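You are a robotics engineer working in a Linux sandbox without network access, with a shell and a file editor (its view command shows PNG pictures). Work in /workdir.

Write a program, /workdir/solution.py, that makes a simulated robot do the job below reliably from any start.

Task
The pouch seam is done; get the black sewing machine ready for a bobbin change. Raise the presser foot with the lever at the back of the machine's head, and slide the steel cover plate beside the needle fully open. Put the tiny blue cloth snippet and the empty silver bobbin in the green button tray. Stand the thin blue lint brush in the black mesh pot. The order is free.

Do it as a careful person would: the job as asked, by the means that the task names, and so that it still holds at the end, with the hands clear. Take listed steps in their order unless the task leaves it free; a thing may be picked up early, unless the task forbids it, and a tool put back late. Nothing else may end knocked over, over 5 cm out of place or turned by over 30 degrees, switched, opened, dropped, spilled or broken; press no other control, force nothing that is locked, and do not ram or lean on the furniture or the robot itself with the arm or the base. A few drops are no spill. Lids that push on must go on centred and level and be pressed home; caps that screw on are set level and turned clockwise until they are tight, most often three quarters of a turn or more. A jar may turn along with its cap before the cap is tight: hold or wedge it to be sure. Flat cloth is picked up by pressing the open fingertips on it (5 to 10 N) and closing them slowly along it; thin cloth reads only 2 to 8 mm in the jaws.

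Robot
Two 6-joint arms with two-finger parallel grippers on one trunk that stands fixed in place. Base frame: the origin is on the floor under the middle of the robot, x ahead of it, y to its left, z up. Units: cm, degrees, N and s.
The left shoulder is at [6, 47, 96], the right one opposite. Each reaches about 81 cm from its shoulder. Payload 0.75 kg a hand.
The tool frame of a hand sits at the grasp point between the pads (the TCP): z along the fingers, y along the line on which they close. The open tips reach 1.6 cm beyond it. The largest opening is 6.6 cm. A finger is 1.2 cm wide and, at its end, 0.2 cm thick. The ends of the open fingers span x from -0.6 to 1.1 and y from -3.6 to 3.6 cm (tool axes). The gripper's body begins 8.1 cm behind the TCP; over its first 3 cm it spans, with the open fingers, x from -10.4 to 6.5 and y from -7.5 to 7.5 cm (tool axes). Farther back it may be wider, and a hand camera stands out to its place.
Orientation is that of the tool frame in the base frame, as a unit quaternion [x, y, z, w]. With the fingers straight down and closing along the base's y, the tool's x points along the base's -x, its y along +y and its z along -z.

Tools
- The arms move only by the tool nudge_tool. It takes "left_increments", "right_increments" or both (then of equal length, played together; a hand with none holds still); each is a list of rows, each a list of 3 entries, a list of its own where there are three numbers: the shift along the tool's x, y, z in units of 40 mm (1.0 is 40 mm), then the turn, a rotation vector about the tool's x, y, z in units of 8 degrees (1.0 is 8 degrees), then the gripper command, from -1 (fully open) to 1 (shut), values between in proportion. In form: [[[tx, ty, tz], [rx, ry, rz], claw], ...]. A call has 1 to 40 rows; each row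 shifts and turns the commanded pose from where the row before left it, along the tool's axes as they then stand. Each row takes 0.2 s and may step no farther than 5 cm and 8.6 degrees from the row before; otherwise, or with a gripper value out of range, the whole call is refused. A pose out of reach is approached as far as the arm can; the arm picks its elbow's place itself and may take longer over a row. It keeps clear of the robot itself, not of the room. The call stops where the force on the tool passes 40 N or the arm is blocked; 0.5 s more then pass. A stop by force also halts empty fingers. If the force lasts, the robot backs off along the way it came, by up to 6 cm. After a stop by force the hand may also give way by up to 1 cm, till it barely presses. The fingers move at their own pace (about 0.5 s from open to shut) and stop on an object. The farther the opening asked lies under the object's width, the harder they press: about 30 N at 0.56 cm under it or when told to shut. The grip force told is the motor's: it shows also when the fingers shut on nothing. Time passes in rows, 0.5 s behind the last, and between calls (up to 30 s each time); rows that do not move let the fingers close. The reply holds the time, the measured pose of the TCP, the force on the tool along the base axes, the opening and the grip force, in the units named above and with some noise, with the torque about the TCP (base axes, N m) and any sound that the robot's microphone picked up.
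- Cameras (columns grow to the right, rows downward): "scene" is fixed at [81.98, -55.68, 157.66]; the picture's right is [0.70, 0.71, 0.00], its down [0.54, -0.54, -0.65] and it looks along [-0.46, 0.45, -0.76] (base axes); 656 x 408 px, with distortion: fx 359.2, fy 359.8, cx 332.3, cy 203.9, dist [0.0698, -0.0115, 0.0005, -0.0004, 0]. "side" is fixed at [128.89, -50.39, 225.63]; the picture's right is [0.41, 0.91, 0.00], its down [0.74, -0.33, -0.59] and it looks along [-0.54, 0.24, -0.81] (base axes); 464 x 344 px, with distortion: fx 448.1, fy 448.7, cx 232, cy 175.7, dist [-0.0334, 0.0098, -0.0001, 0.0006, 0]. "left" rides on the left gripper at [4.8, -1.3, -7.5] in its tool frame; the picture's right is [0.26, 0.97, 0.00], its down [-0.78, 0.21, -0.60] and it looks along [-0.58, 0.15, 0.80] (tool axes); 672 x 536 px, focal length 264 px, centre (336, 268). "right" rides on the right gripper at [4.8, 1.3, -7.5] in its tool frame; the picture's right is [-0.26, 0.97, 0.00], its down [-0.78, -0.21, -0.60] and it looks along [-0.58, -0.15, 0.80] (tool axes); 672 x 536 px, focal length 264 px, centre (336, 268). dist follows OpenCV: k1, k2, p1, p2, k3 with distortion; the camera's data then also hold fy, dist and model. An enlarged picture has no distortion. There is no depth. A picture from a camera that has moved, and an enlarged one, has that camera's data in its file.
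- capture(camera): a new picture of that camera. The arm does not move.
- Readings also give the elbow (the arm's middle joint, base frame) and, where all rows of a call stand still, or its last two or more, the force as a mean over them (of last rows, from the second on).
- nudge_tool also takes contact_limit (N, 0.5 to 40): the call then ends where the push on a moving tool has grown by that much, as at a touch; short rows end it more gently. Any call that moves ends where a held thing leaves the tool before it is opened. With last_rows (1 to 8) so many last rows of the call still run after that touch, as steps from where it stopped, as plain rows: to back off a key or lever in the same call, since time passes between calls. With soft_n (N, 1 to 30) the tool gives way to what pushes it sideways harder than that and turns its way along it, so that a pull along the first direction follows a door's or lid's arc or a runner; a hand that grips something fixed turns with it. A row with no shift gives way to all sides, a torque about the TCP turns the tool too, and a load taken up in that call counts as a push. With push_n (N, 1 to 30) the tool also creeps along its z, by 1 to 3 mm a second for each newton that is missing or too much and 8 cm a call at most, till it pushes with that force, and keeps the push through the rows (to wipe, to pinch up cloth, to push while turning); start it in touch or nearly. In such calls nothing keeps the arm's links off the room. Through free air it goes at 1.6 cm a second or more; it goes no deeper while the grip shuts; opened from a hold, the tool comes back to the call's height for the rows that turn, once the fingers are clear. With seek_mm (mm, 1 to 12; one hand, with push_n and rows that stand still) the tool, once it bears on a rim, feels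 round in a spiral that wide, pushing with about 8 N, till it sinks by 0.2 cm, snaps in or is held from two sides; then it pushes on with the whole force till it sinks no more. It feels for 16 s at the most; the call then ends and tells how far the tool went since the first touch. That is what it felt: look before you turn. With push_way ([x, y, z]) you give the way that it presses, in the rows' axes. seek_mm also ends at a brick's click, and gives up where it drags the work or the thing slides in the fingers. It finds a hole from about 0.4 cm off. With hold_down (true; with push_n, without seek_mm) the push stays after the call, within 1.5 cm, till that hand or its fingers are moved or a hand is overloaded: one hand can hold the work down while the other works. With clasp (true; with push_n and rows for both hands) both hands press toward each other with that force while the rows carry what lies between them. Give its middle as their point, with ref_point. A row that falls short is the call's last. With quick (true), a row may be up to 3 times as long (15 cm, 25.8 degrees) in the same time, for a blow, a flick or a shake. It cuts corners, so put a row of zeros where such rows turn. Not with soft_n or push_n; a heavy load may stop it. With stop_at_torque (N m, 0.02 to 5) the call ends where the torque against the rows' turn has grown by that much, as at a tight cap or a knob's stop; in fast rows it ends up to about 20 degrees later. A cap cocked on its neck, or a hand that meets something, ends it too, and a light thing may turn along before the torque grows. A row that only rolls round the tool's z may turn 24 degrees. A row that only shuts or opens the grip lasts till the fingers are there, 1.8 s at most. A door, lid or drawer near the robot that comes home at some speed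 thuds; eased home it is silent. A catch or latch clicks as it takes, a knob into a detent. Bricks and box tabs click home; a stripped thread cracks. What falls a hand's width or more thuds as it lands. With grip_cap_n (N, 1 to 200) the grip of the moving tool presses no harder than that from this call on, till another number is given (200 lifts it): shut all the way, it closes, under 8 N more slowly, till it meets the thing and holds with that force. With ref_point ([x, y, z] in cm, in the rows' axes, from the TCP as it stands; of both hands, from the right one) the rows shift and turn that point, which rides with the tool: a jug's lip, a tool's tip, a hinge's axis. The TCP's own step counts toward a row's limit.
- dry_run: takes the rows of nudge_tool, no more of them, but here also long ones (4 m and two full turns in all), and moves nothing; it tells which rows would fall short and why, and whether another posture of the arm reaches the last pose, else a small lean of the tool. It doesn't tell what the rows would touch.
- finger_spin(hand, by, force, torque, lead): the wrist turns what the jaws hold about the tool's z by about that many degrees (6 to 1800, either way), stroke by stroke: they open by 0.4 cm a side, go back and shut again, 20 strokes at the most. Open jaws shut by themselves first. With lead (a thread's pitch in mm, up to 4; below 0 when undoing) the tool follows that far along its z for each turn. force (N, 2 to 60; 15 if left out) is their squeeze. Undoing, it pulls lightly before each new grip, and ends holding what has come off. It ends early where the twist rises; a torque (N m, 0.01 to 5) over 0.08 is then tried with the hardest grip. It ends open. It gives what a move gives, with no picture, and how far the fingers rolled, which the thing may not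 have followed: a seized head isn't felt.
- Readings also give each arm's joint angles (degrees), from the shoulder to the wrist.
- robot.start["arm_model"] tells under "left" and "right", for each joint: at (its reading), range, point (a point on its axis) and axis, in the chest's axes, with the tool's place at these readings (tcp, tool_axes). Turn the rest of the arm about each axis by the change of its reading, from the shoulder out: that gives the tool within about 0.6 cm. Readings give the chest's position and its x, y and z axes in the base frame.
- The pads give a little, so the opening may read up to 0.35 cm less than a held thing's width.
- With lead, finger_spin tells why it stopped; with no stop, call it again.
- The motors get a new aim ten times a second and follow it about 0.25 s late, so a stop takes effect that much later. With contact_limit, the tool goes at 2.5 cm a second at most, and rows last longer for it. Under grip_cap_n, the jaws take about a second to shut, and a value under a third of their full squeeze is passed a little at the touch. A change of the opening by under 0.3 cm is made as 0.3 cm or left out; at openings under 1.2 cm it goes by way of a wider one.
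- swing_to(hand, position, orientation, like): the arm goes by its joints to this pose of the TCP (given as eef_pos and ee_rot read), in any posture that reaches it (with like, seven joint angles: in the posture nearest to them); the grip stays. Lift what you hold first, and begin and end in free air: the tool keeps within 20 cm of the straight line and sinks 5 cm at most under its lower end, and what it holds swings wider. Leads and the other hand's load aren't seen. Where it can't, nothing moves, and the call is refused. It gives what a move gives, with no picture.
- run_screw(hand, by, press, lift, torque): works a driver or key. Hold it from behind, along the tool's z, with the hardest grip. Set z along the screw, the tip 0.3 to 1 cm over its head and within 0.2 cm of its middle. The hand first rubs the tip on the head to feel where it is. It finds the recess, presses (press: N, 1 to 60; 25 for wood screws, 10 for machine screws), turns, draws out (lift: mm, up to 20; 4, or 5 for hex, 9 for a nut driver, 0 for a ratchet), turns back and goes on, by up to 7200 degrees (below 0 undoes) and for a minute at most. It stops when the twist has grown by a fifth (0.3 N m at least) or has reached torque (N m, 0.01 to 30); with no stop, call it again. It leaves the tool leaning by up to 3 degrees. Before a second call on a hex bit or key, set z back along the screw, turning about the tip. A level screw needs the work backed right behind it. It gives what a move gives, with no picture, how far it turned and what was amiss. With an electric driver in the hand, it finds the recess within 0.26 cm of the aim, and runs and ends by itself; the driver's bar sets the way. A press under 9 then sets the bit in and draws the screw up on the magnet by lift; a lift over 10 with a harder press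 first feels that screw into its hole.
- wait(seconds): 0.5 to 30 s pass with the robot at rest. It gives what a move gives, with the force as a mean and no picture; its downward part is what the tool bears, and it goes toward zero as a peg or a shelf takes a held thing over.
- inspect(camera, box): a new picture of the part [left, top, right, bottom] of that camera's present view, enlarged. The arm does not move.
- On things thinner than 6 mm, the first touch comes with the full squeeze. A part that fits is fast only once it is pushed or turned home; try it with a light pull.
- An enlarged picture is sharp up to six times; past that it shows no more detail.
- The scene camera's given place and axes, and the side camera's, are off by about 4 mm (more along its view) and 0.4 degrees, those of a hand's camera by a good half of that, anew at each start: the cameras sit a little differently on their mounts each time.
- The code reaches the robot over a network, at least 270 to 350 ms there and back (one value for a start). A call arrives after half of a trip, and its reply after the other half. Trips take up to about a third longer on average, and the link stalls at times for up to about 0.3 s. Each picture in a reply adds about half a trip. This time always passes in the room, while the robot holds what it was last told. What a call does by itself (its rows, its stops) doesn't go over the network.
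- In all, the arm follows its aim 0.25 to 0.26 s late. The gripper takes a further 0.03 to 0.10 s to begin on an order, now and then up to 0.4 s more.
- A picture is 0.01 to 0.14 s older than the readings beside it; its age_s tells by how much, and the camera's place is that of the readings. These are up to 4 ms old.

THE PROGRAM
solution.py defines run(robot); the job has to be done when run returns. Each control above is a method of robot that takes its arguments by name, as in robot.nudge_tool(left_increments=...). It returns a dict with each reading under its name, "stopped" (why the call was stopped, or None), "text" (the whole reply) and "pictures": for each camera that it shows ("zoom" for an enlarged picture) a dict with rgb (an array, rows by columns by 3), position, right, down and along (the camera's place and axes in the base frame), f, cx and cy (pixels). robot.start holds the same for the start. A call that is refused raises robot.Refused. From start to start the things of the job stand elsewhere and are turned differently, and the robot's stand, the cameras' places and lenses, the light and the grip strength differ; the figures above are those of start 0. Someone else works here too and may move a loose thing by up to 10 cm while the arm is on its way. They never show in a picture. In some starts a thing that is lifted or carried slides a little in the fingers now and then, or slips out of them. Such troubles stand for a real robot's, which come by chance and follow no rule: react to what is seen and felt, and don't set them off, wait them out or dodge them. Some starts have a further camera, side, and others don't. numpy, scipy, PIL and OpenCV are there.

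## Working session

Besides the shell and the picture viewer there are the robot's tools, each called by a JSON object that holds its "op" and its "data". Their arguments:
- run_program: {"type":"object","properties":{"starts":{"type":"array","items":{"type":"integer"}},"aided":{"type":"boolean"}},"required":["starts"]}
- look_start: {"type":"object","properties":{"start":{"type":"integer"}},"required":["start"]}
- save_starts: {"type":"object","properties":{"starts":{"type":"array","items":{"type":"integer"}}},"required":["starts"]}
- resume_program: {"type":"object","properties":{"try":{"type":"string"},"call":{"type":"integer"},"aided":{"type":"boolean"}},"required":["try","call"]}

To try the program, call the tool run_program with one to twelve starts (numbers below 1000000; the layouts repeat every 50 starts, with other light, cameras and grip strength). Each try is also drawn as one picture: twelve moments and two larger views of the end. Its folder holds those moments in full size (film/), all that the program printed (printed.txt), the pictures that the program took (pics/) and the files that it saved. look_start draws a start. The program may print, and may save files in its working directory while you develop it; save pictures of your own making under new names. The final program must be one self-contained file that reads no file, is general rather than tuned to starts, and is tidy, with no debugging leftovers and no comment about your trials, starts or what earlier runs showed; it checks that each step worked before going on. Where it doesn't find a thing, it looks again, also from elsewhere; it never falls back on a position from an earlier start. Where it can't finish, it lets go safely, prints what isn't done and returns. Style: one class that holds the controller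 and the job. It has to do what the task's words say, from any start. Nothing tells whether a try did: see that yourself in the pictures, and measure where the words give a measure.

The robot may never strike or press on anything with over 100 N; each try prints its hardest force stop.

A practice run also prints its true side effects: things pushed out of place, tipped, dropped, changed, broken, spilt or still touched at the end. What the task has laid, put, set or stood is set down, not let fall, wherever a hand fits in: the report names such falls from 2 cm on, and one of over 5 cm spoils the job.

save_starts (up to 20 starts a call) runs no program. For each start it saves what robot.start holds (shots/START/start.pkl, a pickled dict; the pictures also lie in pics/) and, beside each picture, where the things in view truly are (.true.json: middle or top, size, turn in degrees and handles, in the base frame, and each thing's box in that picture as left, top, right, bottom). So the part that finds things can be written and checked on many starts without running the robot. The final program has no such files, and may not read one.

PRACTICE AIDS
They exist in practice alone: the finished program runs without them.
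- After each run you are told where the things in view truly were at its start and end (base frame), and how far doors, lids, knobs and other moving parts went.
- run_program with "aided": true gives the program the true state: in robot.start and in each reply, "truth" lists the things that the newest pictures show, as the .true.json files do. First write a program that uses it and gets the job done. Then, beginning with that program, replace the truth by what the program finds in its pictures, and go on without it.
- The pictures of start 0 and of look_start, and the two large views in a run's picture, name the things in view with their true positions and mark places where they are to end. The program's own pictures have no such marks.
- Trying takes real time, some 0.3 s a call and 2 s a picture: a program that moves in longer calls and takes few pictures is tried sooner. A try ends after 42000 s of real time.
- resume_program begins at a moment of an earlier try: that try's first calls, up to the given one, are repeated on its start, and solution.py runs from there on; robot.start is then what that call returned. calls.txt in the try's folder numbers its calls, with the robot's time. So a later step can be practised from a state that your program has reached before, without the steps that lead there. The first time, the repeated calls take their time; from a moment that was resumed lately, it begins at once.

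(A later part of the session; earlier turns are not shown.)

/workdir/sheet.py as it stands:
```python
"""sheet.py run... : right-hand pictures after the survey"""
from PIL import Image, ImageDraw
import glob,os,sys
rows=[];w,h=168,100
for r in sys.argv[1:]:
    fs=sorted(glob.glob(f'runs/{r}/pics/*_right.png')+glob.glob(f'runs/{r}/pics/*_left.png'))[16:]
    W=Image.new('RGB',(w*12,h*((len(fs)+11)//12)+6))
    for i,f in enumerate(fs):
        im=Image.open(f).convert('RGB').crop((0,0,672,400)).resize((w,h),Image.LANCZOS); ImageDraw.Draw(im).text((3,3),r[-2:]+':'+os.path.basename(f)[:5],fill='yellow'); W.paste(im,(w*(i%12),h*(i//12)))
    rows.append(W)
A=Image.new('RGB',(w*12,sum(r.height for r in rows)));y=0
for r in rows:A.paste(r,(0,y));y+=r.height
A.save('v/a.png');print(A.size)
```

{"op": "run_program", "data": {"starts": [718,732,745,503,514,526]}}

```text
start 718: the program ran to its end; ended at 450 s after 238 calls; force stops 0; side effects: none; picture: runs/067_start718/film.png
truly, at the start (base frame, cm): presser foot lever middle [39.9, 20.3, 83.9], turned to -0.0 degrees (shut 0.0, open 80.0); slide plate middle [45.0, 15.6, 75.9], slid to 0.0 (shut 0.0, open 5.2); cloth snippet middle [42.2, -2.9, 76.0], its own corners [[42.8, -3.7, 75.8], [42.5, -1.6, 75.8], [41.7, -1.5, 76.0], [41.8, -4.0, 76.2]], 100% lying open; button tray middle [61.4, -7.9, 77.1], turned -19.0 degrees; empty bobbin middle [59.2, -16.8, 76.4], turned -17.0 degrees; lint brush middle [37.3, -11.7, 76.2], turned 36.0 degrees; pen pot middle [56.7, -25.7, 80.7], turned -79.0 degrees; foot pressure screw middle [43.2, 20.4, 95.6], turned to 0.0 degrees (shut -180.0, open 180.0); thread take-up lever middle [45.0, 18.7, 92.0], slid to -0.0 (shut -3.5, open 1.2);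 thread tension dial middle [43.1, 17.8, 86.1], turned to 0.0 degrees (shut -120.0, open 120.0); needle bar middle [44.6, 20.1, 86.5], slid to 0.77 (shut -0.3, open 2.9); presser foot middle [43.4, 20.0, 81.6], slid to -0.0 (shut 0.0, open 1.0); navy thread spool middle [45.0, 41.8, 96.8], turned 90.0 degrees; bobbin winder lever middle [41.9, 46.2, 95.4], turned to 0.0 degrees (shut 0.0, open 50.0); winder spindle middle [46.2, 45.8, 95.0], turned to 0.0 degrees (shut 0.0, open 360.0); pink bobbin middle [39.0, -28.4, 76.4], turned 90.0 degrees
truly, at the end (base frame, cm): presser foot lever middle [38.0, 20.3, 88.2], turned to 80.0 degrees (shut 0.0, open 80.0); slide plate middle [45.0, 10.4, 75.9], slid to 5.2 (shut 0.0, open 5.2); cloth snippet middle [61.5, -7.0, 76.6], its own corners [[61.9, -6.8, 76.7], [61.1, -6.2, 76.7], [60.5, -6.7, 76.2], [62.2, -7.7, 76.2]], 83% lying open; button tray middle [61.4, -7.9, 77.1], turned -19.0 degrees; empty bobbin middle [61.0, -9.0, 77.1], turned 77.0 degrees; lint brush middle [57.2, -24.7, 82.6], turned 87.0 degrees; pen pot middle [57.3, -25.7, 80.7], turned -78.0 degrees; hand crank middle [45.0, 59.8, 95.6], turned to -0.0 degrees (shut 0.0, open 360.0); pink thread spool middle [34.5, 83.0, 77.9], turned 90.0 degrees; bobbin winder lever middle [41.9, 46.2, 95.4], turned to 0.0 degrees (shut 0.0, open 50.0); pink bobbin middle [39.0, -28.4, 76.4], turned 90.0 degrees; hand wheel middle [45.0, 51.9, 90.3], turned to -0.0 degrees (shut 0.0, open 360.0)
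truly, parts that move: presser foot lever turns from 0 (shut) to 80 (open) degrees: -0 at the start, -0 to 80 on the way, 80 at the end; slide plate slides from 0 (shut) to 52 (open) mm: 0 at the start, 0 to 52 on the way, 52 at the end; foot pressure screw turns from -180 (shut) to 180 (open) degrees: 0 at the start, 0 to 0 on the way, 0 at the end; thread take-up lever slides from -35 (shut) to 12 (open) mm: -0 at the start, -0 to -0 on the way, -0 at the end; thread tension dial turns from -120 (shut) to 120 (open) degrees: 0 at the start, 0 to 0 on the way, 0 at the end; needle bar slides from -3 (shut) to 29 (open) mm: 7.7 at the start, 7.7 to 7.7 on the way, 7.7 at the end; presser foot slides from 0 (shut) to 10 (open) mm: -0 at the start, -0 to 8.3 on the way, 8.3 at the end; bobbin winder lever turns from 0 (shut) to 50 (open) degrees: 0 at the start, 0 to 0 on the way, 0 at the end
All done.

start 732: the program ran to its end; ended at 447 s after 225 calls; force stops 0; side effects: none; picture: runs/067_start732/film.png
truly, at the start (base frame, cm): presser foot lever middle [34.9, 20.3, 83.9], turned to -0.0 degrees (shut 0.0, open 80.0); slide plate middle [40.0, 15.6, 75.9], slid to 0.0 (shut 0.0, open 5.2); cloth snippet middle [37.2, -2.9, 76.0], its own corners [[37.8, -3.7, 75.8], [37.5, -1.6, 75.8], [36.7, -1.5, 76.0], [36.8, -4.0, 76.2]], 100% lying open; button tray middle [44.2, 1.0, 77.1], turned 74.0 degrees; empty bobbin middle [59.7, -11.5, 76.4], turned -68.0 degrees; lint brush middle [37.9, -19.6, 76.2], turned 42.0 degrees; pen pot middle [55.0, -20.9, 80.7], turned 20.0 degrees; foot pressure screw middle [38.2, 20.4, 95.6], turned to 0.0 degrees (shut -180.0, open 180.0); thread take-up lever middle [40.0, 18.7, 92.0],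 slid to -0.0 (shut -3.5, open 1.2); thread tension dial middle [38.1, 17.8, 86.1], turned to 0.0 degrees (shut -120.0, open 120.0); needle bar middle [39.6, 20.1, 86.5], slid to 0.77 (shut -0.3, open 2.9); presser foot middle [38.4, 20.0, 81.6], slid to -0.0 (shut 0.0, open 1.0); navy thread spool middle [40.0, 41.8, 96.8], turned 90.0 degrees; button middle [42.6, 4.6, 76.4], turned 5.0 degrees; bobbin winder lever middle [36.9, 46.2, 95.4], turned to 0.0 degrees (shut 0.0, open 50.0); button middle [42.1, 1.2, 76.4], turned -32.0 degrees
truly, at the end (base frame, cm): presser foot lever middle [33.0, 20.3, 88.2], turned to 80.0 degrees (shut 0.0, open 80.0); slide plate middle [40.0, 10.4, 75.9], slid to 5.2 (shut 0.0, open 5.2); cloth snippet middle [48.5, 3.5, 76.6], its own corners [[49.2, 3.5, 76.7], [48.3, 4.2, 76.4], [48.2, 3.3, 76.2], [48.6, 2.6, 76.9]], 81% lying open; button tray middle [45.6, 0.8, 77.1], turned 71.0 degrees; empty bobbin middle [46.0, 2.5, 77.1], turned 20.0 degrees; lint brush middle [55.8, -21.6, 82.6], turned -26.0 degrees; pen pot middle [55.0, -20.9, 80.7], turned 20.0 degrees; hand crank middle [40.0, 59.8, 95.6], turned to -0.0 degrees (shut 0.0, open 360.0); bobbin winder lever middle [36.9, 46.2, 95.4], turned to 0.0 degrees (shut 0.0, open 50.0); pink thread spool middle [29.5, 83.0, 77.9], turned 90.0 degrees; hand wheel middle [40.0, 51.9, 90.3], turned to -0.0 degrees (shut 0.0, open 360.0); pink bobbin middle [34.0, -29.0, 76.4], turned 90.0 degrees; winder spindle middle [41.2, 45.8, 95.0], turned to 0.0 degrees (shut 0.0, open 360.0); black thread spool middle [27.9, 92.4, 77.9], turned 90.0 degrees; white thread spool middle [32.2, 89.4, 77.9], turned 90.0 degrees; navy thread spool middle [40.0, 41.8, 96.8], turned 90.0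 degrees
truly, parts that move: presser foot lever turns from 0 (shut) to 80 (open) degrees: -0 at the start, -0 to 80 on the way, 80 at the end; slide plate slides from 0 (shut) to 52 (open) mm: 0 at the start, 0 to 52 on the way, 52 at the end; foot pressure screw turns from -180 (shut) to 180 (open) degrees: 0 at the start, 0 to 0 on the way, 0 at the end; thread take-up lever slides from -35 (shut) to 12 (open) mm: -0 at the start, -0 to -0 on the way, -0 at the end; thread tension dial turns from -120 (shut) to 120 (open) degrees: 0 at the start, 0 to 0 on the way, 0 at the end; needle bar slides from -3 (shut) to 29 (open) mm: 7.7 at the start, 7.7 to 7.7 on the way, 7.7 at the end; presser foot slides from 0 (shut) to 10 (open) mm: -0 at the start, -0 to 8.3 on the way, 8.3 at the end; bobbin winder lever turns from 0 (shut) to 50 (open) degrees: 0 at the start, 0 to 0 on the way, 0 at the end
All done.

start 745: the program ran to its end; ended at 428 s after 201 calls; force stops 0; side effects: none; picture: runs/067_start745/film.png
truly, at the start (base frame, cm): presser foot lever middle [34.9, 25.3, 83.9], turned to -0.0 degrees (shut 0.0, open 80.0); slide plate middle [40.0, 20.6, 75.9], slid to 0.0 (shut 0.0, open 5.2); cloth snippet middle [37.2, 2.1, 76.0], its own corners [[37.8, 1.3, 75.8], [37.5, 3.4, 75.8], [36.7, 3.5, 76.0], [36.8, 1.0, 76.2]], 100% lying open; button tray middle [49.2, -6.1, 77.1], turned 106.0 degrees; empty bobbin middle [59.1, -9.4, 76.4], turned -151.0 degrees; lint brush middle [30.6, 0.7, 76.2], turned -68.0 degrees; pen pot middle [53.6, -26.5, 80.7], turned 8.0 degrees; foot pressure screw middle [38.2, 25.4, 95.6], turned to 0.0 degrees (shut -180.0, open 180.0); thread take-up lever middle [40.0, 23.7, 92.0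], slid to -0.0 (shut -3.5, open 1.2); thread tension dial middle [38.1, 22.8, 86.1], turned to 0.0 degrees (shut -120.0, open 120.0); needle bar middle [39.6, 25.1, 86.5], slid to 0.77 (shut -0.3, open 2.9); presser foot middle [38.4, 25.0, 81.6], slid to -0.0 (shut 0.0, open 1.0); navy thread spool middle [40.0, 46.8, 96.8], turned 90.0 degrees; pink bobbin middle [26.5, -20.0, 76.4], turned 90.0 degrees; bobbin winder lever middle [36.9, 51.2, 95.4], turned to 0.0 degrees (shut 0.0, open 50.0); winder spindle middle [41.2, 50.8, 95.0], turned to 0.0 degrees (shut 0.0, open 360.0)
truly, at the end (base frame, cm): presser foot lever middle [33.0, 25.3, 88.2], turned to 80.0 degrees (shut 0.0, open 80.0); slide plate middle [40.0, 15.4, 75.9], slid to 5.2 (shut 0.0, open 5.2); cloth snippet middle [48.2, -6.3, 76.9], its own corners [[48.8, -6.9, 76.6], [48.0, -6.1, 76.4], [47.8, -5.3, 76.7], [47.7, -7.1, 76.8]], 88% lying open; button tray middle [49.2, -6.1, 77.1], turned 106.0 degrees; empty bobbin middle [50.9, -5.8, 77.1], turned -136.0 degrees; lint brush middle [52.5, -25.9, 82.7], turned 129.0 degrees; pen pot middle [53.6, -26.5, 80.7], turned 8.0 degrees; hand crank middle [40.0, 64.8, 95.6], turned to -0.0 degrees (shut 0.0, open 360.0); bobbin winder lever middle [36.9, 51.2, 95.4], turned to 0.0 degrees (shut 0.0, open 50.0); hand wheel middle [40.0, 56.9, 90.3], turned to -0.0 degrees (shut 0.0, open 360.0); winder spindle middle [41.2, 50.8, 95.0], turned to 0.0 degrees (shut 0.0, open 360.0); navy thread spool middle [40.0, 46.8, 96.8], turned 90.0 degrees; pink thread spool middle [29.5, 88.0, 77.9], turned 90.0 degrees; pink bobbin middle [26.5, -20.0, 76.4], turned 90.0 degrees
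truly, parts that move: presser foot lever turns from 0 (shut) to 80 (open) degrees: -0 at the start, -0 to 80 on the way, 80 at the end; slide plate slides from 0 (shut) to 52 (open) mm: 0 at the start, 0 to 52 on the way, 52 at the end; foot pressure screw turns from -180 (shut) to 180 (open) degrees: 0 at the start, 0 to 0 on the way, 0 at the end; thread take-up lever slides from -35 (shut) to 12 (open) mm: -0 at the start, -0 to -0 on the way, -0 at the end; thread tension dial turns from -120 (shut) to 120 (open) degrees: 0 at the start, 0 to 0 on the way, 0 at the end; needle bar slides from -3 (shut) to 29 (open) mm: 7.7 at the start, 7.7 to 7.7 on the way, 7.7 at the end; presser foot slides from 0 (shut) to 10 (open) mm: -0 at the start, -0 to 8.3 on the way, 8.3 at the end; bobbin winder lever turns from 0 (shut) to 50 (open) degrees: 0 at the start, 0 to 0 on the way, 0 at the end
All done.

start 503: the program ran to its end; ended at 445 s after 231 calls; force stops 0; side effects: none; picture: runs/067_start503/film.png
truly, at the start (base frame, cm): presser foot lever middle [34.9, 25.3, 83.9], turned to -0.0 degrees (shut 0.0, open 80.0); slide plate middle [40.0, 20.6, 75.9], slid to 0.0 (shut 0.0, open 5.2); cloth snippet middle [37.2, 2.2, 76.0], its own corners [[37.8, 1.3, 75.8], [37.5, 3.4, 75.8], [36.7, 3.5, 76.0], [36.8, 1.0, 76.2]], 100% lying open; button tray middle [44.3, 0.8, 77.1], turned 179.0 degrees; empty bobbin middle [58.3, -16.8, 76.4], turned -66.0 degrees; lint brush middle [39.8, -12.2, 76.2], turned 167.0 degrees; pen pot middle [43.0, -23.3, 80.7], turned -52.0 degrees; foot pressure screw middle [38.2, 25.4, 95.6], turned to 0.0 degrees (shut -180.0, open 180.0); thread take-up lever middle [40.0, 23.7, 92.0], slid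 to -0.0 (shut -3.5, open 1.2); thread tension dial middle [38.1, 22.8, 86.1], turned to 0.0 degrees (shut -120.0, open 120.0); needle bar middle [39.6, 25.1, 86.5], slid to 0.77 (shut -0.3, open 2.9); presser foot middle [38.4, 25.0, 81.6], slid to -0.0 (shut 0.0, open 1.0); navy thread spool middle [40.0, 46.8, 96.8], turned 90.0 degrees; pink bobbin middle [28.2, -20.0, 76.4], turned 90.0 degrees; button middle [41.2, -1.7, 76.4], turned 110.0 degrees; table leaf middle [42.9, -10.1, 74.9], turned to -0.0 degrees (shut 0.0, open 119.0)
truly, at the end (base frame, cm): presser foot lever middle [33.0, 25.3, 88.2], turned to 80.0 degrees (shut 0.0, open 80.0); slide plate middle [40.0, 15.4, 75.9], slid to 5.2 (shut 0.0, open 5.2); cloth snippet middle [46.4, 0.2, 76.5], its own corners [[47.2, 0.6, 76.7], [45.7, 0.5, 76.7], [45.5, -0.2, 76.3], [47.0, -0.5, 76.2]], 83% lying open; button tray middle [45.8, 0.8, 77.1], turned -179.0 degrees; empty bobbin middle [45.7, 2.9, 77.1], turned -42.0 degrees; lint brush middle [43.5, -23.3, 83.7], turned 55.0 degrees; pen pot middle [43.0, -23.3, 80.7], turned -52.0 degrees; hand crank middle [40.0, 64.8, 95.6], turned to -0.0 degrees (shut 0.0, open 360.0); bobbin winder lever middle [36.8, 51.2, 95.4], turned to 0.0 degrees (shut 0.0, open 50.0); hand wheel middle [40.0, 56.9, 90.3], turned to -0.0 degrees (shut 0.0, open 360.0); winder spindle middle [41.2, 50.8, 95.0], turned to 0.0 degrees (shut 0.0, open 360.0); navy thread spool middle [40.0, 46.8, 96.8], turned 90.0 degrees; pink thread spool middle [29.5, 88.0, 77.9], turned 90.0 degrees; pink bobbin middle [28.2, -20.0, 76.4], turned 90.0 degrees
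truly, parts that move: presser foot lever turns from 0 (shut) to 80 (open) degrees: -0 at the start, -0 to 80 on the way, 80 at the end; slide plate slides from 0 (shut) to 52 (open) mm: 0 at the start, 0 to 52 on the way, 52 at the end; foot pressure screw turns from -180 (shut) to 180 (open) degrees: 0 at the start, 0 to 0 on the way, 0 at the end; thread take-up lever slides from -35 (shut) to 12 (open) mm: -0 at the start, -0 to -0 on the way, -0 at the end; thread tension dial turns from -120 (shut) to 120 (open) degrees: 0 at the start, 0 to 0 on the way, 0 at the end; needle bar slides from -3 (shut) to 29 (open) mm: 7.7 at the start, 7.7 to 7.7 on the way, 7.7 at the end; presser foot slides from 0 (shut) to 10 (open) mm: -0 at the start, -0 to 8.3 on the way, 8.3 at the end; table leaf turns from 0 (shut) to 119 (open) degrees: -0 at the start, -0 to -0 on the way, -0 at the end
All done.

start 514: the program ran to its end; ended at 503 s after 241 calls; force stops 0; side effects: none; picture: runs/067_start514/film.png
truly, at the start (base frame, cm): presser foot lever middle [34.9, 20.3, 83.9], turned to -0.0 degrees (shut 0.0, open 80.0); slide plate middle [40.0, 15.6, 75.9], slid to 0.0 (shut 0.0, open 5.2); cloth snippet middle [37.2, -2.9, 76.0], its own corners [[37.8, -3.7, 75.8], [37.5, -1.6, 75.8], [36.7, -1.5, 76.0], [36.8, -4.0, 76.2]], 100% lying open; button tray middle [44.8, 1.0, 77.1], turned 68.0 degrees; empty bobbin middle [58.4, -19.8, 76.4], turned 159.0 degrees; lint brush middle [44.6, -16.5, 76.2], turned -20.0 degrees; pen pot middle [50.4, -27.5, 80.7], turned 99.0 degrees; foot pressure screw middle [38.2, 20.4, 95.6], turned to 0.0 degrees (shut -180.0, open 180.0); thread take-up lever middle [40.0, 18.7, 92.0], slid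 to -0.0 (shut -3.5, open 1.2); needle bar middle [39.6, 20.1, 86.5], slid to 0.77 (shut -0.3, open 2.9); navy thread spool middle [40.0, 41.8, 96.8], turned 90.0 degrees; thread tension dial middle [38.1, 17.8, 86.1], turned to 0.0 degrees (shut -120.0, open 120.0); winder spindle middle [41.2, 45.8, 95.0], turned to 0.0 degrees (shut 0.0, open 360.0); presser foot middle [38.4, 20.0, 81.6], slid to -0.0 (shut 0.0, open 1.0); bobbin winder lever middle [36.9, 46.2, 95.4], turned to 0.0 degrees (shut 0.0, open 50.0); stitch length lever middle [45.2, 45.6, 82.9], turned to 22.0 degrees (shut 30.0, open -28.0)
truly, at the end (base frame, cm): presser foot lever middle [33.0, 20.3, 88.2], turned to 80.0 degrees (shut 0.0, open 80.0); slide plate middle [40.0, 10.4, 75.9], slid to 5.2 (shut 0.0, open 5.2); cloth snippet middle [46.2, 0.8, 76.9], its own corners [[46.7, 1.1, 77.2], [46.0, 1.3, 76.3], [45.3, 0.9, 76.5], [46.1, 0.1, 77.0]], 56% lying open; button tray middle [46.4, 0.4, 77.1], turned 68.0 degrees; empty bobbin middle [44.5, -1.4, 77.1], turned -144.0 degrees; lint brush middle [52.1, -29.1, 83.4], turned -48.0 degrees; pen pot middle [50.4, -27.5, 80.7], turned 99.0 degrees; hand crank middle [40.0, 59.8, 95.6], turned to -0.0 degrees (shut 0.0, open 360.0); bobbin winder lever middle [36.9, 46.2, 95.4], turned to 0.0 degrees (shut 0.0, open 50.0); pink thread spool middle [29.5, 83.0, 77.9], turned 90.0 degrees; pink bobbin middle [34.0, -30.0, 76.4], turned 90.0 degrees; hand wheel middle [40.0, 51.9, 90.3], turned to -0.0 degrees (shut 0.0, open 360.0); winder spindle middle [41.2, 45.8, 95.0], turned to 0.0 degrees (shut 0.0, open 360.0); black thread spool middle [27.9, 92.4, 77.9], turned 90.0 degrees; white thread spool middle [32.2, 89.4, 77.9], turned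 90.0 degrees; navy thread spool middle [40.0, 41.8, 96.8], turned 90.0 degrees
truly, parts that move: presser foot lever turns from 0 (shut) to 80 (open) degrees: -0 at the start, -0 to 80 on the way, 80 at the end; slide plate slides from 0 (shut) to 52 (open) mm: 0 at the start, 0 to 52 on the way, 52 at the end; foot pressure screw turns from -180 (shut) to 180 (open) degrees: 0 at the start, 0 to 0 on the way, 0 at the end; thread take-up lever slides from -35 (shut) to 12 (open) mm: -0 at the start, -0 to -0 on the way, -0 at the end; needle bar slides from -3 (shut) to 29 (open) mm: 7.7 at the start, 7.7 to 7.7 on the way, 7.7 at the end; thread tension dial turns from -120 (shut) to 120 (open) degrees: 0 at the start, 0 to 0 on the way, 0 at the end; winder spindle turns from 0 (shut) to 360 (open) degrees: 0 at the start, 0 to 0 on the way, 0 at the end; presser foot slides from 0 (shut) to 10 (open) mm: -0 at the start, -0 to 8.3 on the way, 8.3 at the end
All done.

start 526: the program ran to its end; ended at 406 s after 210 calls; force stops 0; side effects: none; picture: runs/067_start526/film.png
truly, at the start (base frame, cm): presser foot lever middle [39.9, 20.3, 83.9], turned to -0.0 degrees (shut 0.0, open 80.0); slide plate middle [45.0, 15.6, 75.9], slid to 0.0 (shut 0.0, open 5.2); cloth snippet middle [42.2, -2.9, 76.0], its own corners [[42.8, -3.7, 75.8], [42.5, -1.6, 75.8], [41.7, -1.5, 76.0], [41.8, -4.0, 76.2]], 100% lying open; button tray middle [52.2, -0.1, 77.1], turned -161.0 degrees; empty bobbin middle [62.2, -7.0, 76.4], turned 61.0 degrees; lint brush middle [39.3, -15.0, 76.2], turned -42.0 degrees; pen pot middle [51.5, -28.7, 80.7], turned -95.0 degrees; foot pressure screw middle [43.2, 20.4, 95.6], turned to 0.0 degrees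 (shut -180.0, open 180.0); thread take-up lever middle [45.0, 18.7, 92.0], slid to -0.0 (shut -3.5, open 1.2); thread tension dial middle [43.1, 17.8, 86.1], turned to 0.0 degrees (shut -120.0, open 120.0); needle bar middle [44.6, 20.1, 86.5], slid to 0.77 (shut -0.3, open 2.9); presser foot middle [43.4, 20.0, 81.6], slid to -0.0 (shut 0.0, open 1.0); navy thread spool middle [45.0, 41.8, 96.8], turned 90.0 degrees; bobbin winder lever middle [41.9, 46.2, 95.4], turned to 0.0 degrees (shut 0.0, open 50.0); winder spindle middle [46.2, 45.8, 95.0], turned to 0.0 degrees (shut 0.0, open 360.0); pink bobbin middle [33.4, -25.0, 76.4], turned 90.0 degrees
truly, at the end (base frame, cm): presser foot lever middle [38.0, 20.3, 88.2], turned to 80.0 degrees (shut 0.0, open 80.0); slide plate middle [45.0, 10.4, 75.9], slid to 5.2 (shut 0.0, open 5.2); cloth snippet middle [51.2, -0.3, 76.6], its own corners [[51.7, -0.5, 76.7], [51.4, 0.5, 76.3], [50.5, 0.6, 76.3], [51.0, -1.3, 76.4]], 88% lying open; button tray middle [52.2, -0.1, 77.1], turned -161.0 degrees; empty bobbin middle [54.2, -0.1, 77.1], turned 43.0 degrees; lint brush middle [52.2, -29.4, 82.6], turned -47.0 degrees; pen pot middle [51.5, -28.7, 80.7], turned -95.0 degrees; hand crank middle [45.0, 59.8, 95.6], turned to -0.0 degrees (shut 0.0, open 360.0); pink thread spool middle [34.5, 83.0, 77.9], turned 90.0 degrees; pink bobbin middle [33.4, -25.0, 76.4], turned 90.0 degrees; bobbin winder lever middle [41.9, 46.2, 95.4], turned to 0.0 degrees (shut 0.0, open 50.0); hand wheel middle [45.0, 51.9, 90.3], turned to -0.0 degrees (shut 0.0, open 360.0); black thread spool middle [32.9, 92.4, 77.9], turned 90.0 degrees
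truly, parts that move: presser foot lever turns from 0 (shut) to 80 (open) degrees: -0 at the start, -0 to 80 on the way, 80 at the end; slide plate slides from 0 (shut) to 52 (open) mm: 0 at the start, 0 to 52 on the way, 52 at the end; foot pressure screw turns from -180 (shut) to 180 (open) degrees: 0 at the start, 0 to 0 on the way, 0 at the end; thread take-up lever slides from -35 (shut) to 12 (open) mm: -0 at the start, -0 to -0 on the way, -0 at the end; thread tension dial turns from -120 (shut) to 120 (open) degrees: 0 at the start, 0 to 0 on the way, 0 at the end; needle bar slides from -3 (shut) to 29 (open) mm: 7.7 at the start, 7.7 to 7.7 on the way, 7.7 at the end; presser foot slides from 0 (shut) to 10 (open) mm: -0 at the start, -0 to 8.3 on the way, 8.3 at the end; bobbin winder lever turns from 0 (shut) to 50 (open) degrees: 0 at the start, 0 to 0 on the way, 0 at the end
All done.
```

{"op": "run_program", "data": {"starts": [538,548,549,507,517,541]}}

```text
start 538: the program ran to its end; ended at 510 s after 266 calls; force stops 0; side effects: none; picture: runs/068_start538/film.png
truly, at the start (base frame, cm): presser foot lever middle [39.9, 15.3, 83.9], turned to -0.0 degrees (shut 0.0, open 80.0); slide plate middle [45.0, 10.6, 75.9], slid to 0.0 (shut 0.0, open 5.2); cloth snippet middle [42.2, -7.9, 76.0], its own corners [[42.8, -8.7, 75.8], [42.5, -6.6, 75.8], [41.7, -6.5, 76.0], [41.8, -9.0, 76.2]], 100% lying open; button tray middle [51.5, -2.3, 77.1], turned -178.0 degrees; empty bobbin middle [65.0, -13.0, 76.4], turned -7.0 degrees; lint brush middle [45.0, -19.9, 76.2], turned 32.0 degrees; pen pot middle [58.3, -30.8, 80.7], turned 100.0 degrees; foot pressure screw middle [43.2, 15.4, 95.6], turned to 0.0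 degrees (shut -180.0, open 180.0); thread take-up lever middle [45.0, 13.7, 92.0], slid to -0.0 (shut -3.5, open 1.2); thread tension dial middle [43.1, 12.8, 86.1], turned to 0.0 degrees (shut -120.0, open 120.0); needle bar middle [44.6, 15.1, 86.5], slid to 0.77 (shut -0.3, open 2.9); presser foot middle [43.4, 15.0, 81.6], slid to -0.0 (shut 0.0, open 1.0); navy thread spool middle [45.0, 36.8, 96.8], turned 90.0 degrees; button middle [49.3, 0.5, 76.4], turned -109.0 degrees; pink bobbin middle [39.0, -32.8, 76.4], turned 90.0 degrees; table leaf middle [47.9, -20.1, 74.9], turned to -0.0 degrees (shut 0.0, open 119.0)
truly, at the end (base frame, cm): presser foot lever middle [38.0, 15.3, 88.2], turned to 80.0 degrees (shut 0.0, open 80.0); slide plate middle [45.0, 5.4, 75.9], slid to 5.2 (shut 0.0, open 5.2); cloth snippet middle [51.5, -0.8, 76.8], its own corners [[51.9, -0.5, 77.2], [51.0, -0.3, 76.9], [50.5, -0.7, 76.3], [52.5, -0.8, 76.3]], 70% lying open; button tray middle [51.6, -2.6, 77.1], turned -177.0 degrees; empty bobbin middle [53.6, -1.2, 77.1], turned -28.0 degrees; lint brush middle [57.5, -30.1, 82.6], turned 144.0 degrees; pen pot middle [58.3, -30.8, 80.7], turned 100.0 degrees; hand crank middle [45.0, 54.8, 95.6], turned to -0.0 degrees (shut 0.0, open 360.0); pink bobbin middle [39.0, -32.8, 76.4], turned 90.0 degrees; pink thread spool middle [34.5, 78.0, 77.9], turned 90.0 degrees; black thread spool middle [32.9, 87.4, 77.9], turned 90.0 degrees; white thread spool middle [37.2, 84.4, 77.9], turned 90.0 degrees
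truly, parts that move: presser foot lever turns from 0 (shut) to 80 (open) degrees: -0 at the start, -0 to 80 on the way, 80 at the end; slide plate slides from 0 (shut) to 52 (open) mm: 0 at the start, 0 to 52 on the way, 52 at the end; foot pressure screw turns from -180 (shut) to 180 (open) degrees: 0 at the start, 0 to 0 on the way, 0 at the end; thread take-up lever slides from -35 (shut) to 12 (open) mm: -0 at the start, -0 to -0 on the way, -0 at the end; thread tension dial turns from -120 (shut) to 120 (open) degrees: 0 at the start, 0 to 0 on the way, 0 at the end; needle bar slides from -3 (shut) to 29 (open) mm: 7.7 at the start, 7.7 to 7.7 on the way, 7.7 at the end; presser foot slides from 0 (shut) to 10 (open) mm: -0 at the start, -0 to 8.3 on the way, 8.3 at the end; table leaf turns from 0 (shut) to 119 (open) degrees: -0 at the start, -0 to -0 on the way, -0 at the end
All done.

start 548: the program ran to its end; ended at 412 s after 205 calls; force stops 0; side effects: none; picture: runs/068_start548/film.png
truly, at the start (base frame, cm): presser foot lever middle [34.9, 20.3, 83.9], turned to -0.0 degrees (shut 0.0, open 80.0); slide plate middle [40.0, 15.6, 75.9], slid to 0.0 (shut 0.0, open 5.2); cloth snippet middle [37.2, -2.8, 76.0], its own corners [[37.8, -3.7, 75.8], [37.5, -1.6, 75.8], [36.7, -1.5, 76.0], [36.8, -4.0, 76.2]], 100% lying open; button tray middle [44.8, -1.3, 77.1], turned 116.0 degrees; empty bobbin middle [59.7, -4.1, 76.4], turned -29.0 degrees; lint brush middle [46.7, -17.9, 76.2], turned -127.0 degrees; pen pot middle [42.2, -32.7, 80.7], turned 13.0 degrees; foot pressure screw middle [38.2, 20.4, 95.6], turned to 0.0 degrees (shut -180.0, open 180.0); thread take-up lever middle [40.0, 18.7, 92.0], slid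 to -0.0 (shut -3.5, open 1.2); needle bar middle [39.6, 20.1, 86.5], slid to 0.77 (shut -0.3, open 2.9); thread tension dial middle [38.1, 17.8, 86.1], turned to 0.0 degrees (shut -120.0, open 120.0); presser foot middle [38.4, 20.0, 81.6], slid to -0.0 (shut 0.0, open 1.0); navy thread spool middle [40.0, 41.8, 96.8], turned 90.0 degrees; bobbin winder lever middle [36.8, 46.2, 95.4], turned to 0.0 degrees (shut 0.0, open 50.0); winder spindle middle [41.2, 45.8, 95.0], turned to 0.0 degrees (shut 0.0, open 360.0); button middle [43.7, -5.0, 76.4], turned -27.0 degrees
truly, at the end (base frame, cm): presser foot lever middle [33.0, 20.3, 88.2], turned to 80.0 degrees (shut 0.0, open 80.0); slide plate middle [40.0, 10.4, 75.9], slid to 5.2 (shut 0.0, open 5.2); cloth snippet middle [46.1, 0.2, 76.7], its own corners [[46.4, 0.8, 76.4], [45.3, 0.4, 76.6], [45.0, 0.1, 77.4], [46.8, -0.2, 76.5]], 81% lying open; button tray middle [46.1, -0.7, 77.1], turned 113.0 degrees; empty bobbin middle [48.0, -0.2, 77.1], turned -48.0 degrees; lint brush middle [42.5, -33.7, 82.6], turned -62.0 degrees; pen pot middle [42.2, -32.7, 80.7], turned 13.0 degrees; hand crank middle [40.0, 59.8, 95.6], turned to -0.0 degrees (shut 0.0, open 360.0); bobbin winder lever middle [36.8, 46.2, 95.4], turned to 0.0 degrees (shut 0.0, open 50.0); pink thread spool middle [29.5, 83.0, 77.9], turned 90.0 degrees; pink bobbin middle [34.0, -30.5, 76.4], turned 90.0 degrees; hand wheel middle [40.0, 51.9, 90.3], turned to -0.0 degrees (shut 0.0, open 360.0); black thread spool middle [27.9, 92.4, 77.9], turned 90.0 degrees; winder spindle middle [41.2, 45.8, 95.0], turned to 0.0 degrees (shut 0.0, open 360.0); white thread spool middle [32.2, 89.4, 77.9], turned 90.0 degrees; navy thread spool middle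 [40.0, 41.8, 96.8], turned 90.0 degrees
truly, parts that move: presser foot lever turns from 0 (shut) to 80 (open) degrees: -0 at the start, -0 to 80 on the way, 80 at the end; slide plate slides from 0 (shut) to 52 (open) mm: 0 at the start, 0 to 52 on the way, 52 at the end; foot pressure screw turns from -180 (shut) to 180 (open) degrees: 0 at the start, 0 to 0 on the way, 0 at the end; thread take-up lever slides from -35 (shut) to 12 (open) mm: -0 at the start, -0 to -0 on the way, -0 at the end; needle bar slides from -3 (shut) to 29 (open) mm: 7.7 at the start, 7.7 to 7.7 on the way, 7.7 at the end; thread tension dial turns from -120 (shut) to 120 (open) degrees: 0 at the start, 0 to 0 on the way, 0 at the end; presser foot slides from 0 (shut) to 10 (open) mm: -0 at the start, -0 to 8.3 on the way, 8.3 at the end; bobbin winder lever turns from 0 (shut) to 50 (open) degrees: 0 at the start, 0 to 0 on the way, 0 at the end
All done.

start 549: the program ran to its end; ended at 462 s after 224 calls; force stops 0; side effects: none; picture: runs/068_start549/film.png
truly, at the start (base frame, cm): presser foot lever middle [39.9, 15.3, 83.9], turned to -0.0 degrees (shut 0.0, open 80.0); slide plate middle [45.0, 10.6, 75.9], slid to 0.0 (shut 0.0, open 5.2); cloth snippet middle [42.2, -7.9, 76.0], its own corners [[42.8, -8.7, 75.8], [42.5, -6.6, 75.8], [41.7, -6.5, 76.0], [41.8, -9.0, 76.2]], 100% lying open; button tray middle [57.5, -3.9, 77.2], turned -169.0 degrees; empty bobbin middle [63.4, -24.5, 76.4], turned -55.0 degrees; lint brush middle [47.8, -9.5, 76.2], turned 76.0 degrees; pen pot middle [51.5, -29.9, 80.7], turned 11.0 degrees; foot pressure screw middle [43.2, 15.4, 95.6], turned to 0.0 degrees (shut -180.0, open 180.0); thread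 take-up lever middle [45.0, 13.7, 92.0], slid to -0.0 (shut -3.5, open 1.2); thread tension dial middle [43.1, 12.8, 86.1], turned to 0.0 degrees (shut -120.0, open 120.0); needle bar middle [44.6, 15.1, 86.5], slid to 0.77 (shut -0.3, open 2.9); presser foot middle [43.4, 15.0, 81.6], slid to -0.0 (shut 0.0, open 1.0); navy thread spool middle [45.0, 36.8, 96.8], turned 90.0 degrees; bobbin winder lever middle [41.9, 41.2, 95.4], turned to 0.0 degrees (shut 0.0, open 50.0); winder spindle middle [46.2, 40.8, 95.0], turned to 0.0 degrees (shut 0.0, open 360.0); button middle [54.8, -1.5, 76.5], turned -100.0 degrees
truly, at the end (base frame, cm): presser foot lever middle [38.0, 15.3, 88.2], turned to 80.0 degrees (shut 0.0, open 80.0); slide plate middle [45.0, 5.5, 75.9], slid to 5.15 (shut 0.0, open 5.2); cloth snippet middle [59.8, -2.4, 77.1], its own corners [[59.8, -2.5, 77.5], [60.0, -2.0, 77.5], [60.2, -1.6, 76.7], [60.3, -2.9, 76.7]], 36% lying open; button tray middle [57.5, -3.9, 77.2], turned -169.0 degrees; empty bobbin middle [56.5, -4.1, 77.2], turned -36.0 degrees; lint brush middle [52.0, -30.8, 82.6], turned -57.0 degrees; pen pot middle [51.5, -29.9, 80.7], turned 11.0 degrees; pink bobbin middle [39.0, -35.7, 76.4], turned 90.0 degrees; hand crank middle [45.0, 54.8, 95.6], turned to -0.0 degrees (shut 0.0, open 360.0); pink thread spool middle [34.5, 78.0, 77.9], turned 90.0 degrees; black thread spool middle [32.9, 87.4, 77.9], turned 90.0 degrees; white thread spool middle [37.2, 84.4, 77.9], turned 90.0 degrees
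truly, parts that move: presser foot lever turns from 0 (shut) to 80 (open) degrees: -0 at the start, -0 to 80 on the way, 80 at the end; slide plate slides from 0 (shut) to 52 (open) mm: 0 at the start, 0 to 52 on the way, 51.5 at the end; foot pressure screw turns from -180 (shut) to 180 (open) degrees: 0 at the start, 0 to 0 on the way, 0 at the end; thread take-up lever slides from -35 (shut) to 12 (open) mm: -0 at the start, -0 to -0 on the way, -0 at the end; thread tension dial turns from -120 (shut) to 120 (open) degrees: 0 at the start, 0 to 0 on the way, 0 at the end; needle bar slides from -3 (shut) to 29 (open) mm: 7.7 at the start, 7.7 to 7.7 on the way, 7.7 at the end; presser foot slides from 0 (shut) to 10 (open) mm: -0 at the start, -0 to 8.3 on the way, 8.3 at the end; bobbin winder lever turns from 0 (shut) to 50 (open) degrees: 0 at the start, 0 to 0 on the way, 0 at the end
All done.

start 507: the program ran to its end; ended at 456 s after 223 calls; force stops 0; side effects: none; picture: runs/068_start507/film.png
truly, at the start (base frame, cm): presser foot lever middle [34.9, 20.3, 83.9], turned to -0.0 degrees (shut 0.0, open 80.0); slide plate middle [40.0, 15.6, 75.9], slid to 0.0 (shut 0.0, open 5.2); cloth snippet middle [37.2, -2.8, 76.0], its own corners [[37.8, -3.7, 75.8], [37.5, -1.6, 75.8], [36.7, -1.5, 76.0], [36.8, -4.0, 76.2]], 100% lying open; button tray middle [51.2, 2.0, 77.2], turned 100.0 degrees; empty bobbin middle [48.0, -20.8, 76.4], turned 92.0 degrees; lint brush middle [53.2, -12.6, 76.2], turned -44.0 degrees; pen pot middle [51.2, -32.2, 80.7], turned 30.0 degrees; foot pressure screw middle [38.2, 20.4, 95.6], turned to 0.0 degrees (shut -180.0, open 180.0); thread take-up lever middle [40.0, 18.7, 92.0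], slid to -0.0 (shut -3.5, open 1.2); thread tension dial middle [38.1, 17.8, 86.1], turned to 0.0 degrees (shut -120.0, open 120.0); needle bar middle [39.6, 20.1, 86.5], slid to 0.77 (shut -0.3, open 2.9); presser foot middle [38.4, 20.0, 81.6], slid to -0.0 (shut 0.0, open 1.0); navy thread spool middle [40.0, 41.8, 96.8], turned 90.0 degrees; table leaf middle [42.9, -15.1, 74.9], turned to -0.0 degrees (shut 0.0, open 119.0); bobbin winder lever middle [36.8, 46.2, 95.4], turned to 0.0 degrees (shut 0.0, open 50.0); pink bobbin middle [34.0, -29.4, 76.4], turned 90.0 degrees
truly, at the end (base frame, cm): presser foot lever middle [33.0, 20.3, 88.2], turned to 80.0 degrees (shut 0.0, open 80.0); slide plate middle [40.0, 10.4, 75.9], slid to 5.2 (shut 0.0, open 5.2); cloth snippet middle [52.6, 3.2, 76.8], its own corners [[53.0, 3.4, 76.8], [52.8, 3.8, 76.7], [51.9, 4.0, 76.7], [52.4, 2.5, 76.3]], 77% lying open; button tray middle [51.2, 2.0, 77.2], turned 100.0 degrees; empty bobbin middle [50.5, 1.9, 77.2], turned 142.0 degrees; lint brush middle [51.8, -33.0, 82.6], turned -60.0 degrees; pen pot middle [51.2, -32.2, 80.7], turned 30.0 degrees; hand crank middle [40.0, 59.8, 95.6], turned to -0.0 degrees (shut 0.0, open 360.0); pink thread spool middle [29.5, 83.0, 77.9], turned 90.0 degrees; bobbin winder lever middle [36.8, 46.2, 95.4], turned to 0.0 degrees (shut 0.0, open 50.0); hand wheel middle [40.0, 51.9, 90.3], turned to -0.0 degrees (shut 0.0, open 360.0); pink bobbin middle [34.0, -29.4, 76.4], turned 90.0 degrees; black thread spool middle [27.9, 92.4, 77.9], turned 90.0 degrees; white thread spool middle [32.2, 89.4, 77.9], turned 90.0 degrees; winder spindle middle [41.2, 45.8, 95.0], turned to 0.0 degrees (shut 0.0, open 360.0); navy thread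 spool middle [40.0, 41.8, 96.8], turned 90.0 degrees
truly, parts that move: presser foot lever turns from 0 (shut) to 80 (open) degrees: -0 at the start, -0 to 80 on the way, 80 at the end; slide plate slides from 0 (shut) to 52 (open) mm: 0 at the start, 0 to 52 on the way, 52 at the end; foot pressure screw turns from -180 (shut) to 180 (open) degrees: 0 at the start, 0 to 0 on the way, 0 at the end; thread take-up lever slides from -35 (shut) to 12 (open) mm: -0 at the start, -0 to -0 on the way, -0 at the end; thread tension dial turns from -120 (shut) to 120 (open) degrees: 0 at the start, 0 to 0 on the way, 0 at the end; needle bar slides from -3 (shut) to 29 (open) mm: 7.7 at the start, 7.7 to 7.7 on the way, 7.7 at the end; presser foot slides from 0 (shut) to 10 (open) mm: -0 at the start, -0 to 8.3 on the way, 8.3 at the end; table leaf turns from 0 (shut) to 119 (open) degrees: -0 at the start, -0 to -0 on the way, -0 at the end
All done.

start 517: the program ran to its end; ended at 452 s after 226 calls; force stops 0; side effects: none; picture: runs/068_start517/film.png
truly, at the start (base frame, cm): presser foot lever middle [39.9, 15.3, 83.9], turned to -0.0 degrees (shut 0.0, open 80.0); slide plate middle [45.0, 10.6, 75.9], slid to 0.0 (shut 0.0, open 5.2); cloth snippet middle [42.2, -7.9, 76.0], its own corners [[42.8, -8.7, 75.8], [42.5, -6.6, 75.8], [41.7, -6.5, 76.0], [41.8, -9.0, 76.2]], 100% lying open; button tray middle [52.0, -4.6, 77.1], turned 86.0 degrees; empty bobbin middle [62.8, -23.7, 76.4], turned -105.0 degrees; lint brush middle [42.0, -19.4, 76.2], turned 148.0 degrees; pen pot middle [61.5, -33.7, 80.7], turned -113.0 degrees; foot pressure screw middle [43.2, 15.4, 95.6], turned to 0.0 degrees (shut -180.0, open 180.0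); thread take-up lever middle [45.0, 13.7, 92.0], slid to -0.0 (shut -3.5, open 1.2); thread tension dial middle [43.1, 12.8, 86.1], turned to 0.0 degrees (shut -120.0, open 120.0); needle bar middle [44.6, 15.1, 86.5], slid to 0.77 (shut -0.3, open 2.9); presser foot middle [43.4, 15.0, 81.6], slid to -0.0 (shut 0.0, open 1.0); navy thread spool middle [45.0, 36.8, 96.8], turned 90.0 degrees; button middle [49.7, -1.4, 76.4], turned 17.0 degrees; table leaf middle [47.9, -20.1, 74.9], turned to -0.0 degrees (shut 0.0, open 119.0); button middle [49.1, -7.3, 76.4], turned -57.0 degrees
truly, at the end (base frame, cm): presser foot lever middle [38.0, 15.3, 88.2], turned to 80.0 degrees (shut 0.0, open 80.0); slide plate middle [45.0, 5.4, 75.9], slid to 5.2 (shut 0.0, open 5.2); cloth snippet middle [53.6, -3.6, 77.0], its own corners [[53.9, -3.3, 77.2], [53.4, -3.1, 77.0], [52.8, -3.4, 76.6], [53.5, -3.8, 76.3]], 50% lying open; button tray middle [52.0, -4.6, 77.1], turned 86.0 degrees; empty bobbin middle [51.8, -5.8, 77.1], turned -5.0 degrees; lint brush middle [60.9, -33.4, 83.7], turned 2.0 degrees; pen pot middle [61.5, -33.7, 80.7], turned -113.0 degrees; pink bobbin middle [39.0, -34.7, 76.4], turned 90.0 degrees; hand crank middle [45.0, 54.8, 95.6], turned to -0.0 degrees (shut 0.0, open 360.0); black thread spool middle [32.9, 87.4, 77.9], turned 90.0 degrees
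truly, parts that move: presser foot lever turns from 0 (shut) to 80 (open) degrees: -0 at the start, -0 to 80 on the way, 80 at the end; slide plate slides from 0 (shut) to 52 (open) mm: 0 at the start, 0 to 52 on the way, 52 at the end; foot pressure screw turns from -180 (shut) to 180 (open) degrees: 0 at the start, 0 to 0 on the way, 0 at the end; thread take-up lever slides from -35 (shut) to 12 (open) mm: -0 at the start, -0 to -0 on the way, -0 at the end; thread tension dial turns from -120 (shut) to 120 (open) degrees: 0 at the start, 0 to 0 on the way, 0 at the end; needle bar slides from -3 (shut) to 29 (open) mm: 7.7 at the start, 7.7 to 7.7 on the way, 7.7 at the end; presser foot slides from 0 (shut) to 10 (open) mm: -0 at the start, -0 to 8.3 on the way, 8.3 at the end; table leaf turns from 0 (shut) to 119 (open) degrees: -0 at the start, -0 to -0 on the way, -0 at the end
All done.

start 541: the program ran to its end; ended at 504 s after 242 calls; force stops 0; side effects: none; picture: runs/068_start541/film.png
truly, at the start (base frame, cm): presser foot lever middle [39.9, 15.3, 83.9], turned to -0.0 degrees (shut 0.0, open 80.0); slide plate middle [45.0, 10.6, 75.9], slid to 0.0 (shut 0.0, open 5.2); cloth snippet middle [42.2, -7.9, 76.0], its own corners [[42.8, -8.7, 75.8], [42.5, -6.6, 75.8], [41.7, -6.5, 76.0], [41.8, -9.0, 76.2]], 100% lying open; button tray middle [56.8, -4.1, 77.2], turned -170.0 degrees; empty bobbin middle [47.4, -20.6, 76.4], turned -10.0 degrees; lint brush middle [36.2, -15.4, 76.2], turned -53.0 degrees; pen pot middle [42.7, -36.8, 80.7], turned -172.0 degrees; foot pressure screw middle [43.2, 15.4, 95.6], turned to 0.0 degrees (shut -180.0, open 180.0); thread take-up lever middle [45.0, 13.7, 92.0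], slid to -0.0 (shut -3.5, open 1.2); thread tension dial middle [43.1, 12.8, 86.1], turned to 0.0 degrees (shut -120.0, open 120.0); needle bar middle [44.6, 15.1, 86.5], slid to 0.77 (shut -0.3, open 2.9); pink bobbin middle [31.1, -30.0, 76.4], turned 90.0 degrees; presser foot middle [43.4, 15.0, 81.6], slid to -0.0 (shut 0.0, open 1.0); navy thread spool middle [45.0, 36.8, 96.8], turned 90.0 degrees; table leaf middle [47.9, -20.1, 74.9], turned to -0.0 degrees (shut 0.0, open 119.0); bobbin winder lever middle [41.9, 41.2, 95.4], turned to 0.0 degrees (shut 0.0, open 50.0)
truly, at the end (base frame, cm): presser foot lever middle [38.0, 15.3, 88.2], turned to 80.0 degrees (shut 0.0, open 80.0); slide plate middle [45.0, 5.4, 75.9], slid to 5.2 (shut 0.0, open 5.2); cloth snippet middle [56.6, -4.2, 76.9], its own corners [[56.8, -4.7, 76.3], [56.5, -3.5, 76.7], [56.9, -3.0, 77.4], [55.8, -4.6, 76.7]], 79% lying open; button tray middle [56.8, -4.1, 77.2], turned -170.0 degrees; empty bobbin middle [59.0, -2.7, 77.2], turned 88.0 degrees; lint brush middle [42.9, -36.9, 83.7], turned 16.0 degrees; pen pot middle [42.7, -36.8, 80.7], turned -172.0 degrees; pink bobbin middle [31.1, -30.0, 76.4], turned 90.0 degrees; hand crank middle [45.0, 54.8, 95.6], turned to -0.0 degrees (shut 0.0, open 360.0); pink thread spool middle [34.5, 78.0, 77.9], turned 90.0 degrees; black thread spool middle [32.9, 87.4, 77.9], turned 90.0 degrees; white thread spool middle [37.2, 84.4, 77.9], turned 90.0 degrees
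truly, parts that move: presser foot lever turns from 0 (shut) to 80 (open) degrees: -0 at the start, -0 to 80 on the way, 80 at the end; slide plate slides from 0 (shut) to 52 (open) mm: 0 at the start, 0 to 52 on the way, 52 at the end; foot pressure screw turns from -180 (shut) to 180 (open) degrees: 0 at the start, 0 to 0 on the way, 0 at the end; thread take-up lever slides from -35 (shut) to 12 (open) mm: -0 at the start, -0 to -0 on the way, -0 at the end; thread tension dial turns from -120 (shut) to 120 (open) degrees: 0 at the start, 0 to 0 on the way, 0 at the end; needle bar slides from -3 (shut) to 29 (open) mm: 7.7 at the start, 7.7 to 7.7 on the way, 7.7 at the end; presser foot slides from 0 (shut) to 10 (open) mm: -0 at the start, -0 to 8.3 on the way, 8.3 at the end; table leaf turns from 0 (shut) to 119 (open) degrees: -0 at the start, -0 to -0 on the way, -0 at the end
All done.
```

```bash
cd /workdir && python sheet.py 067_start718 067_start732 067_start745 067_start503 067_start514 067_start526
```

```text
(2016, 1736)
```

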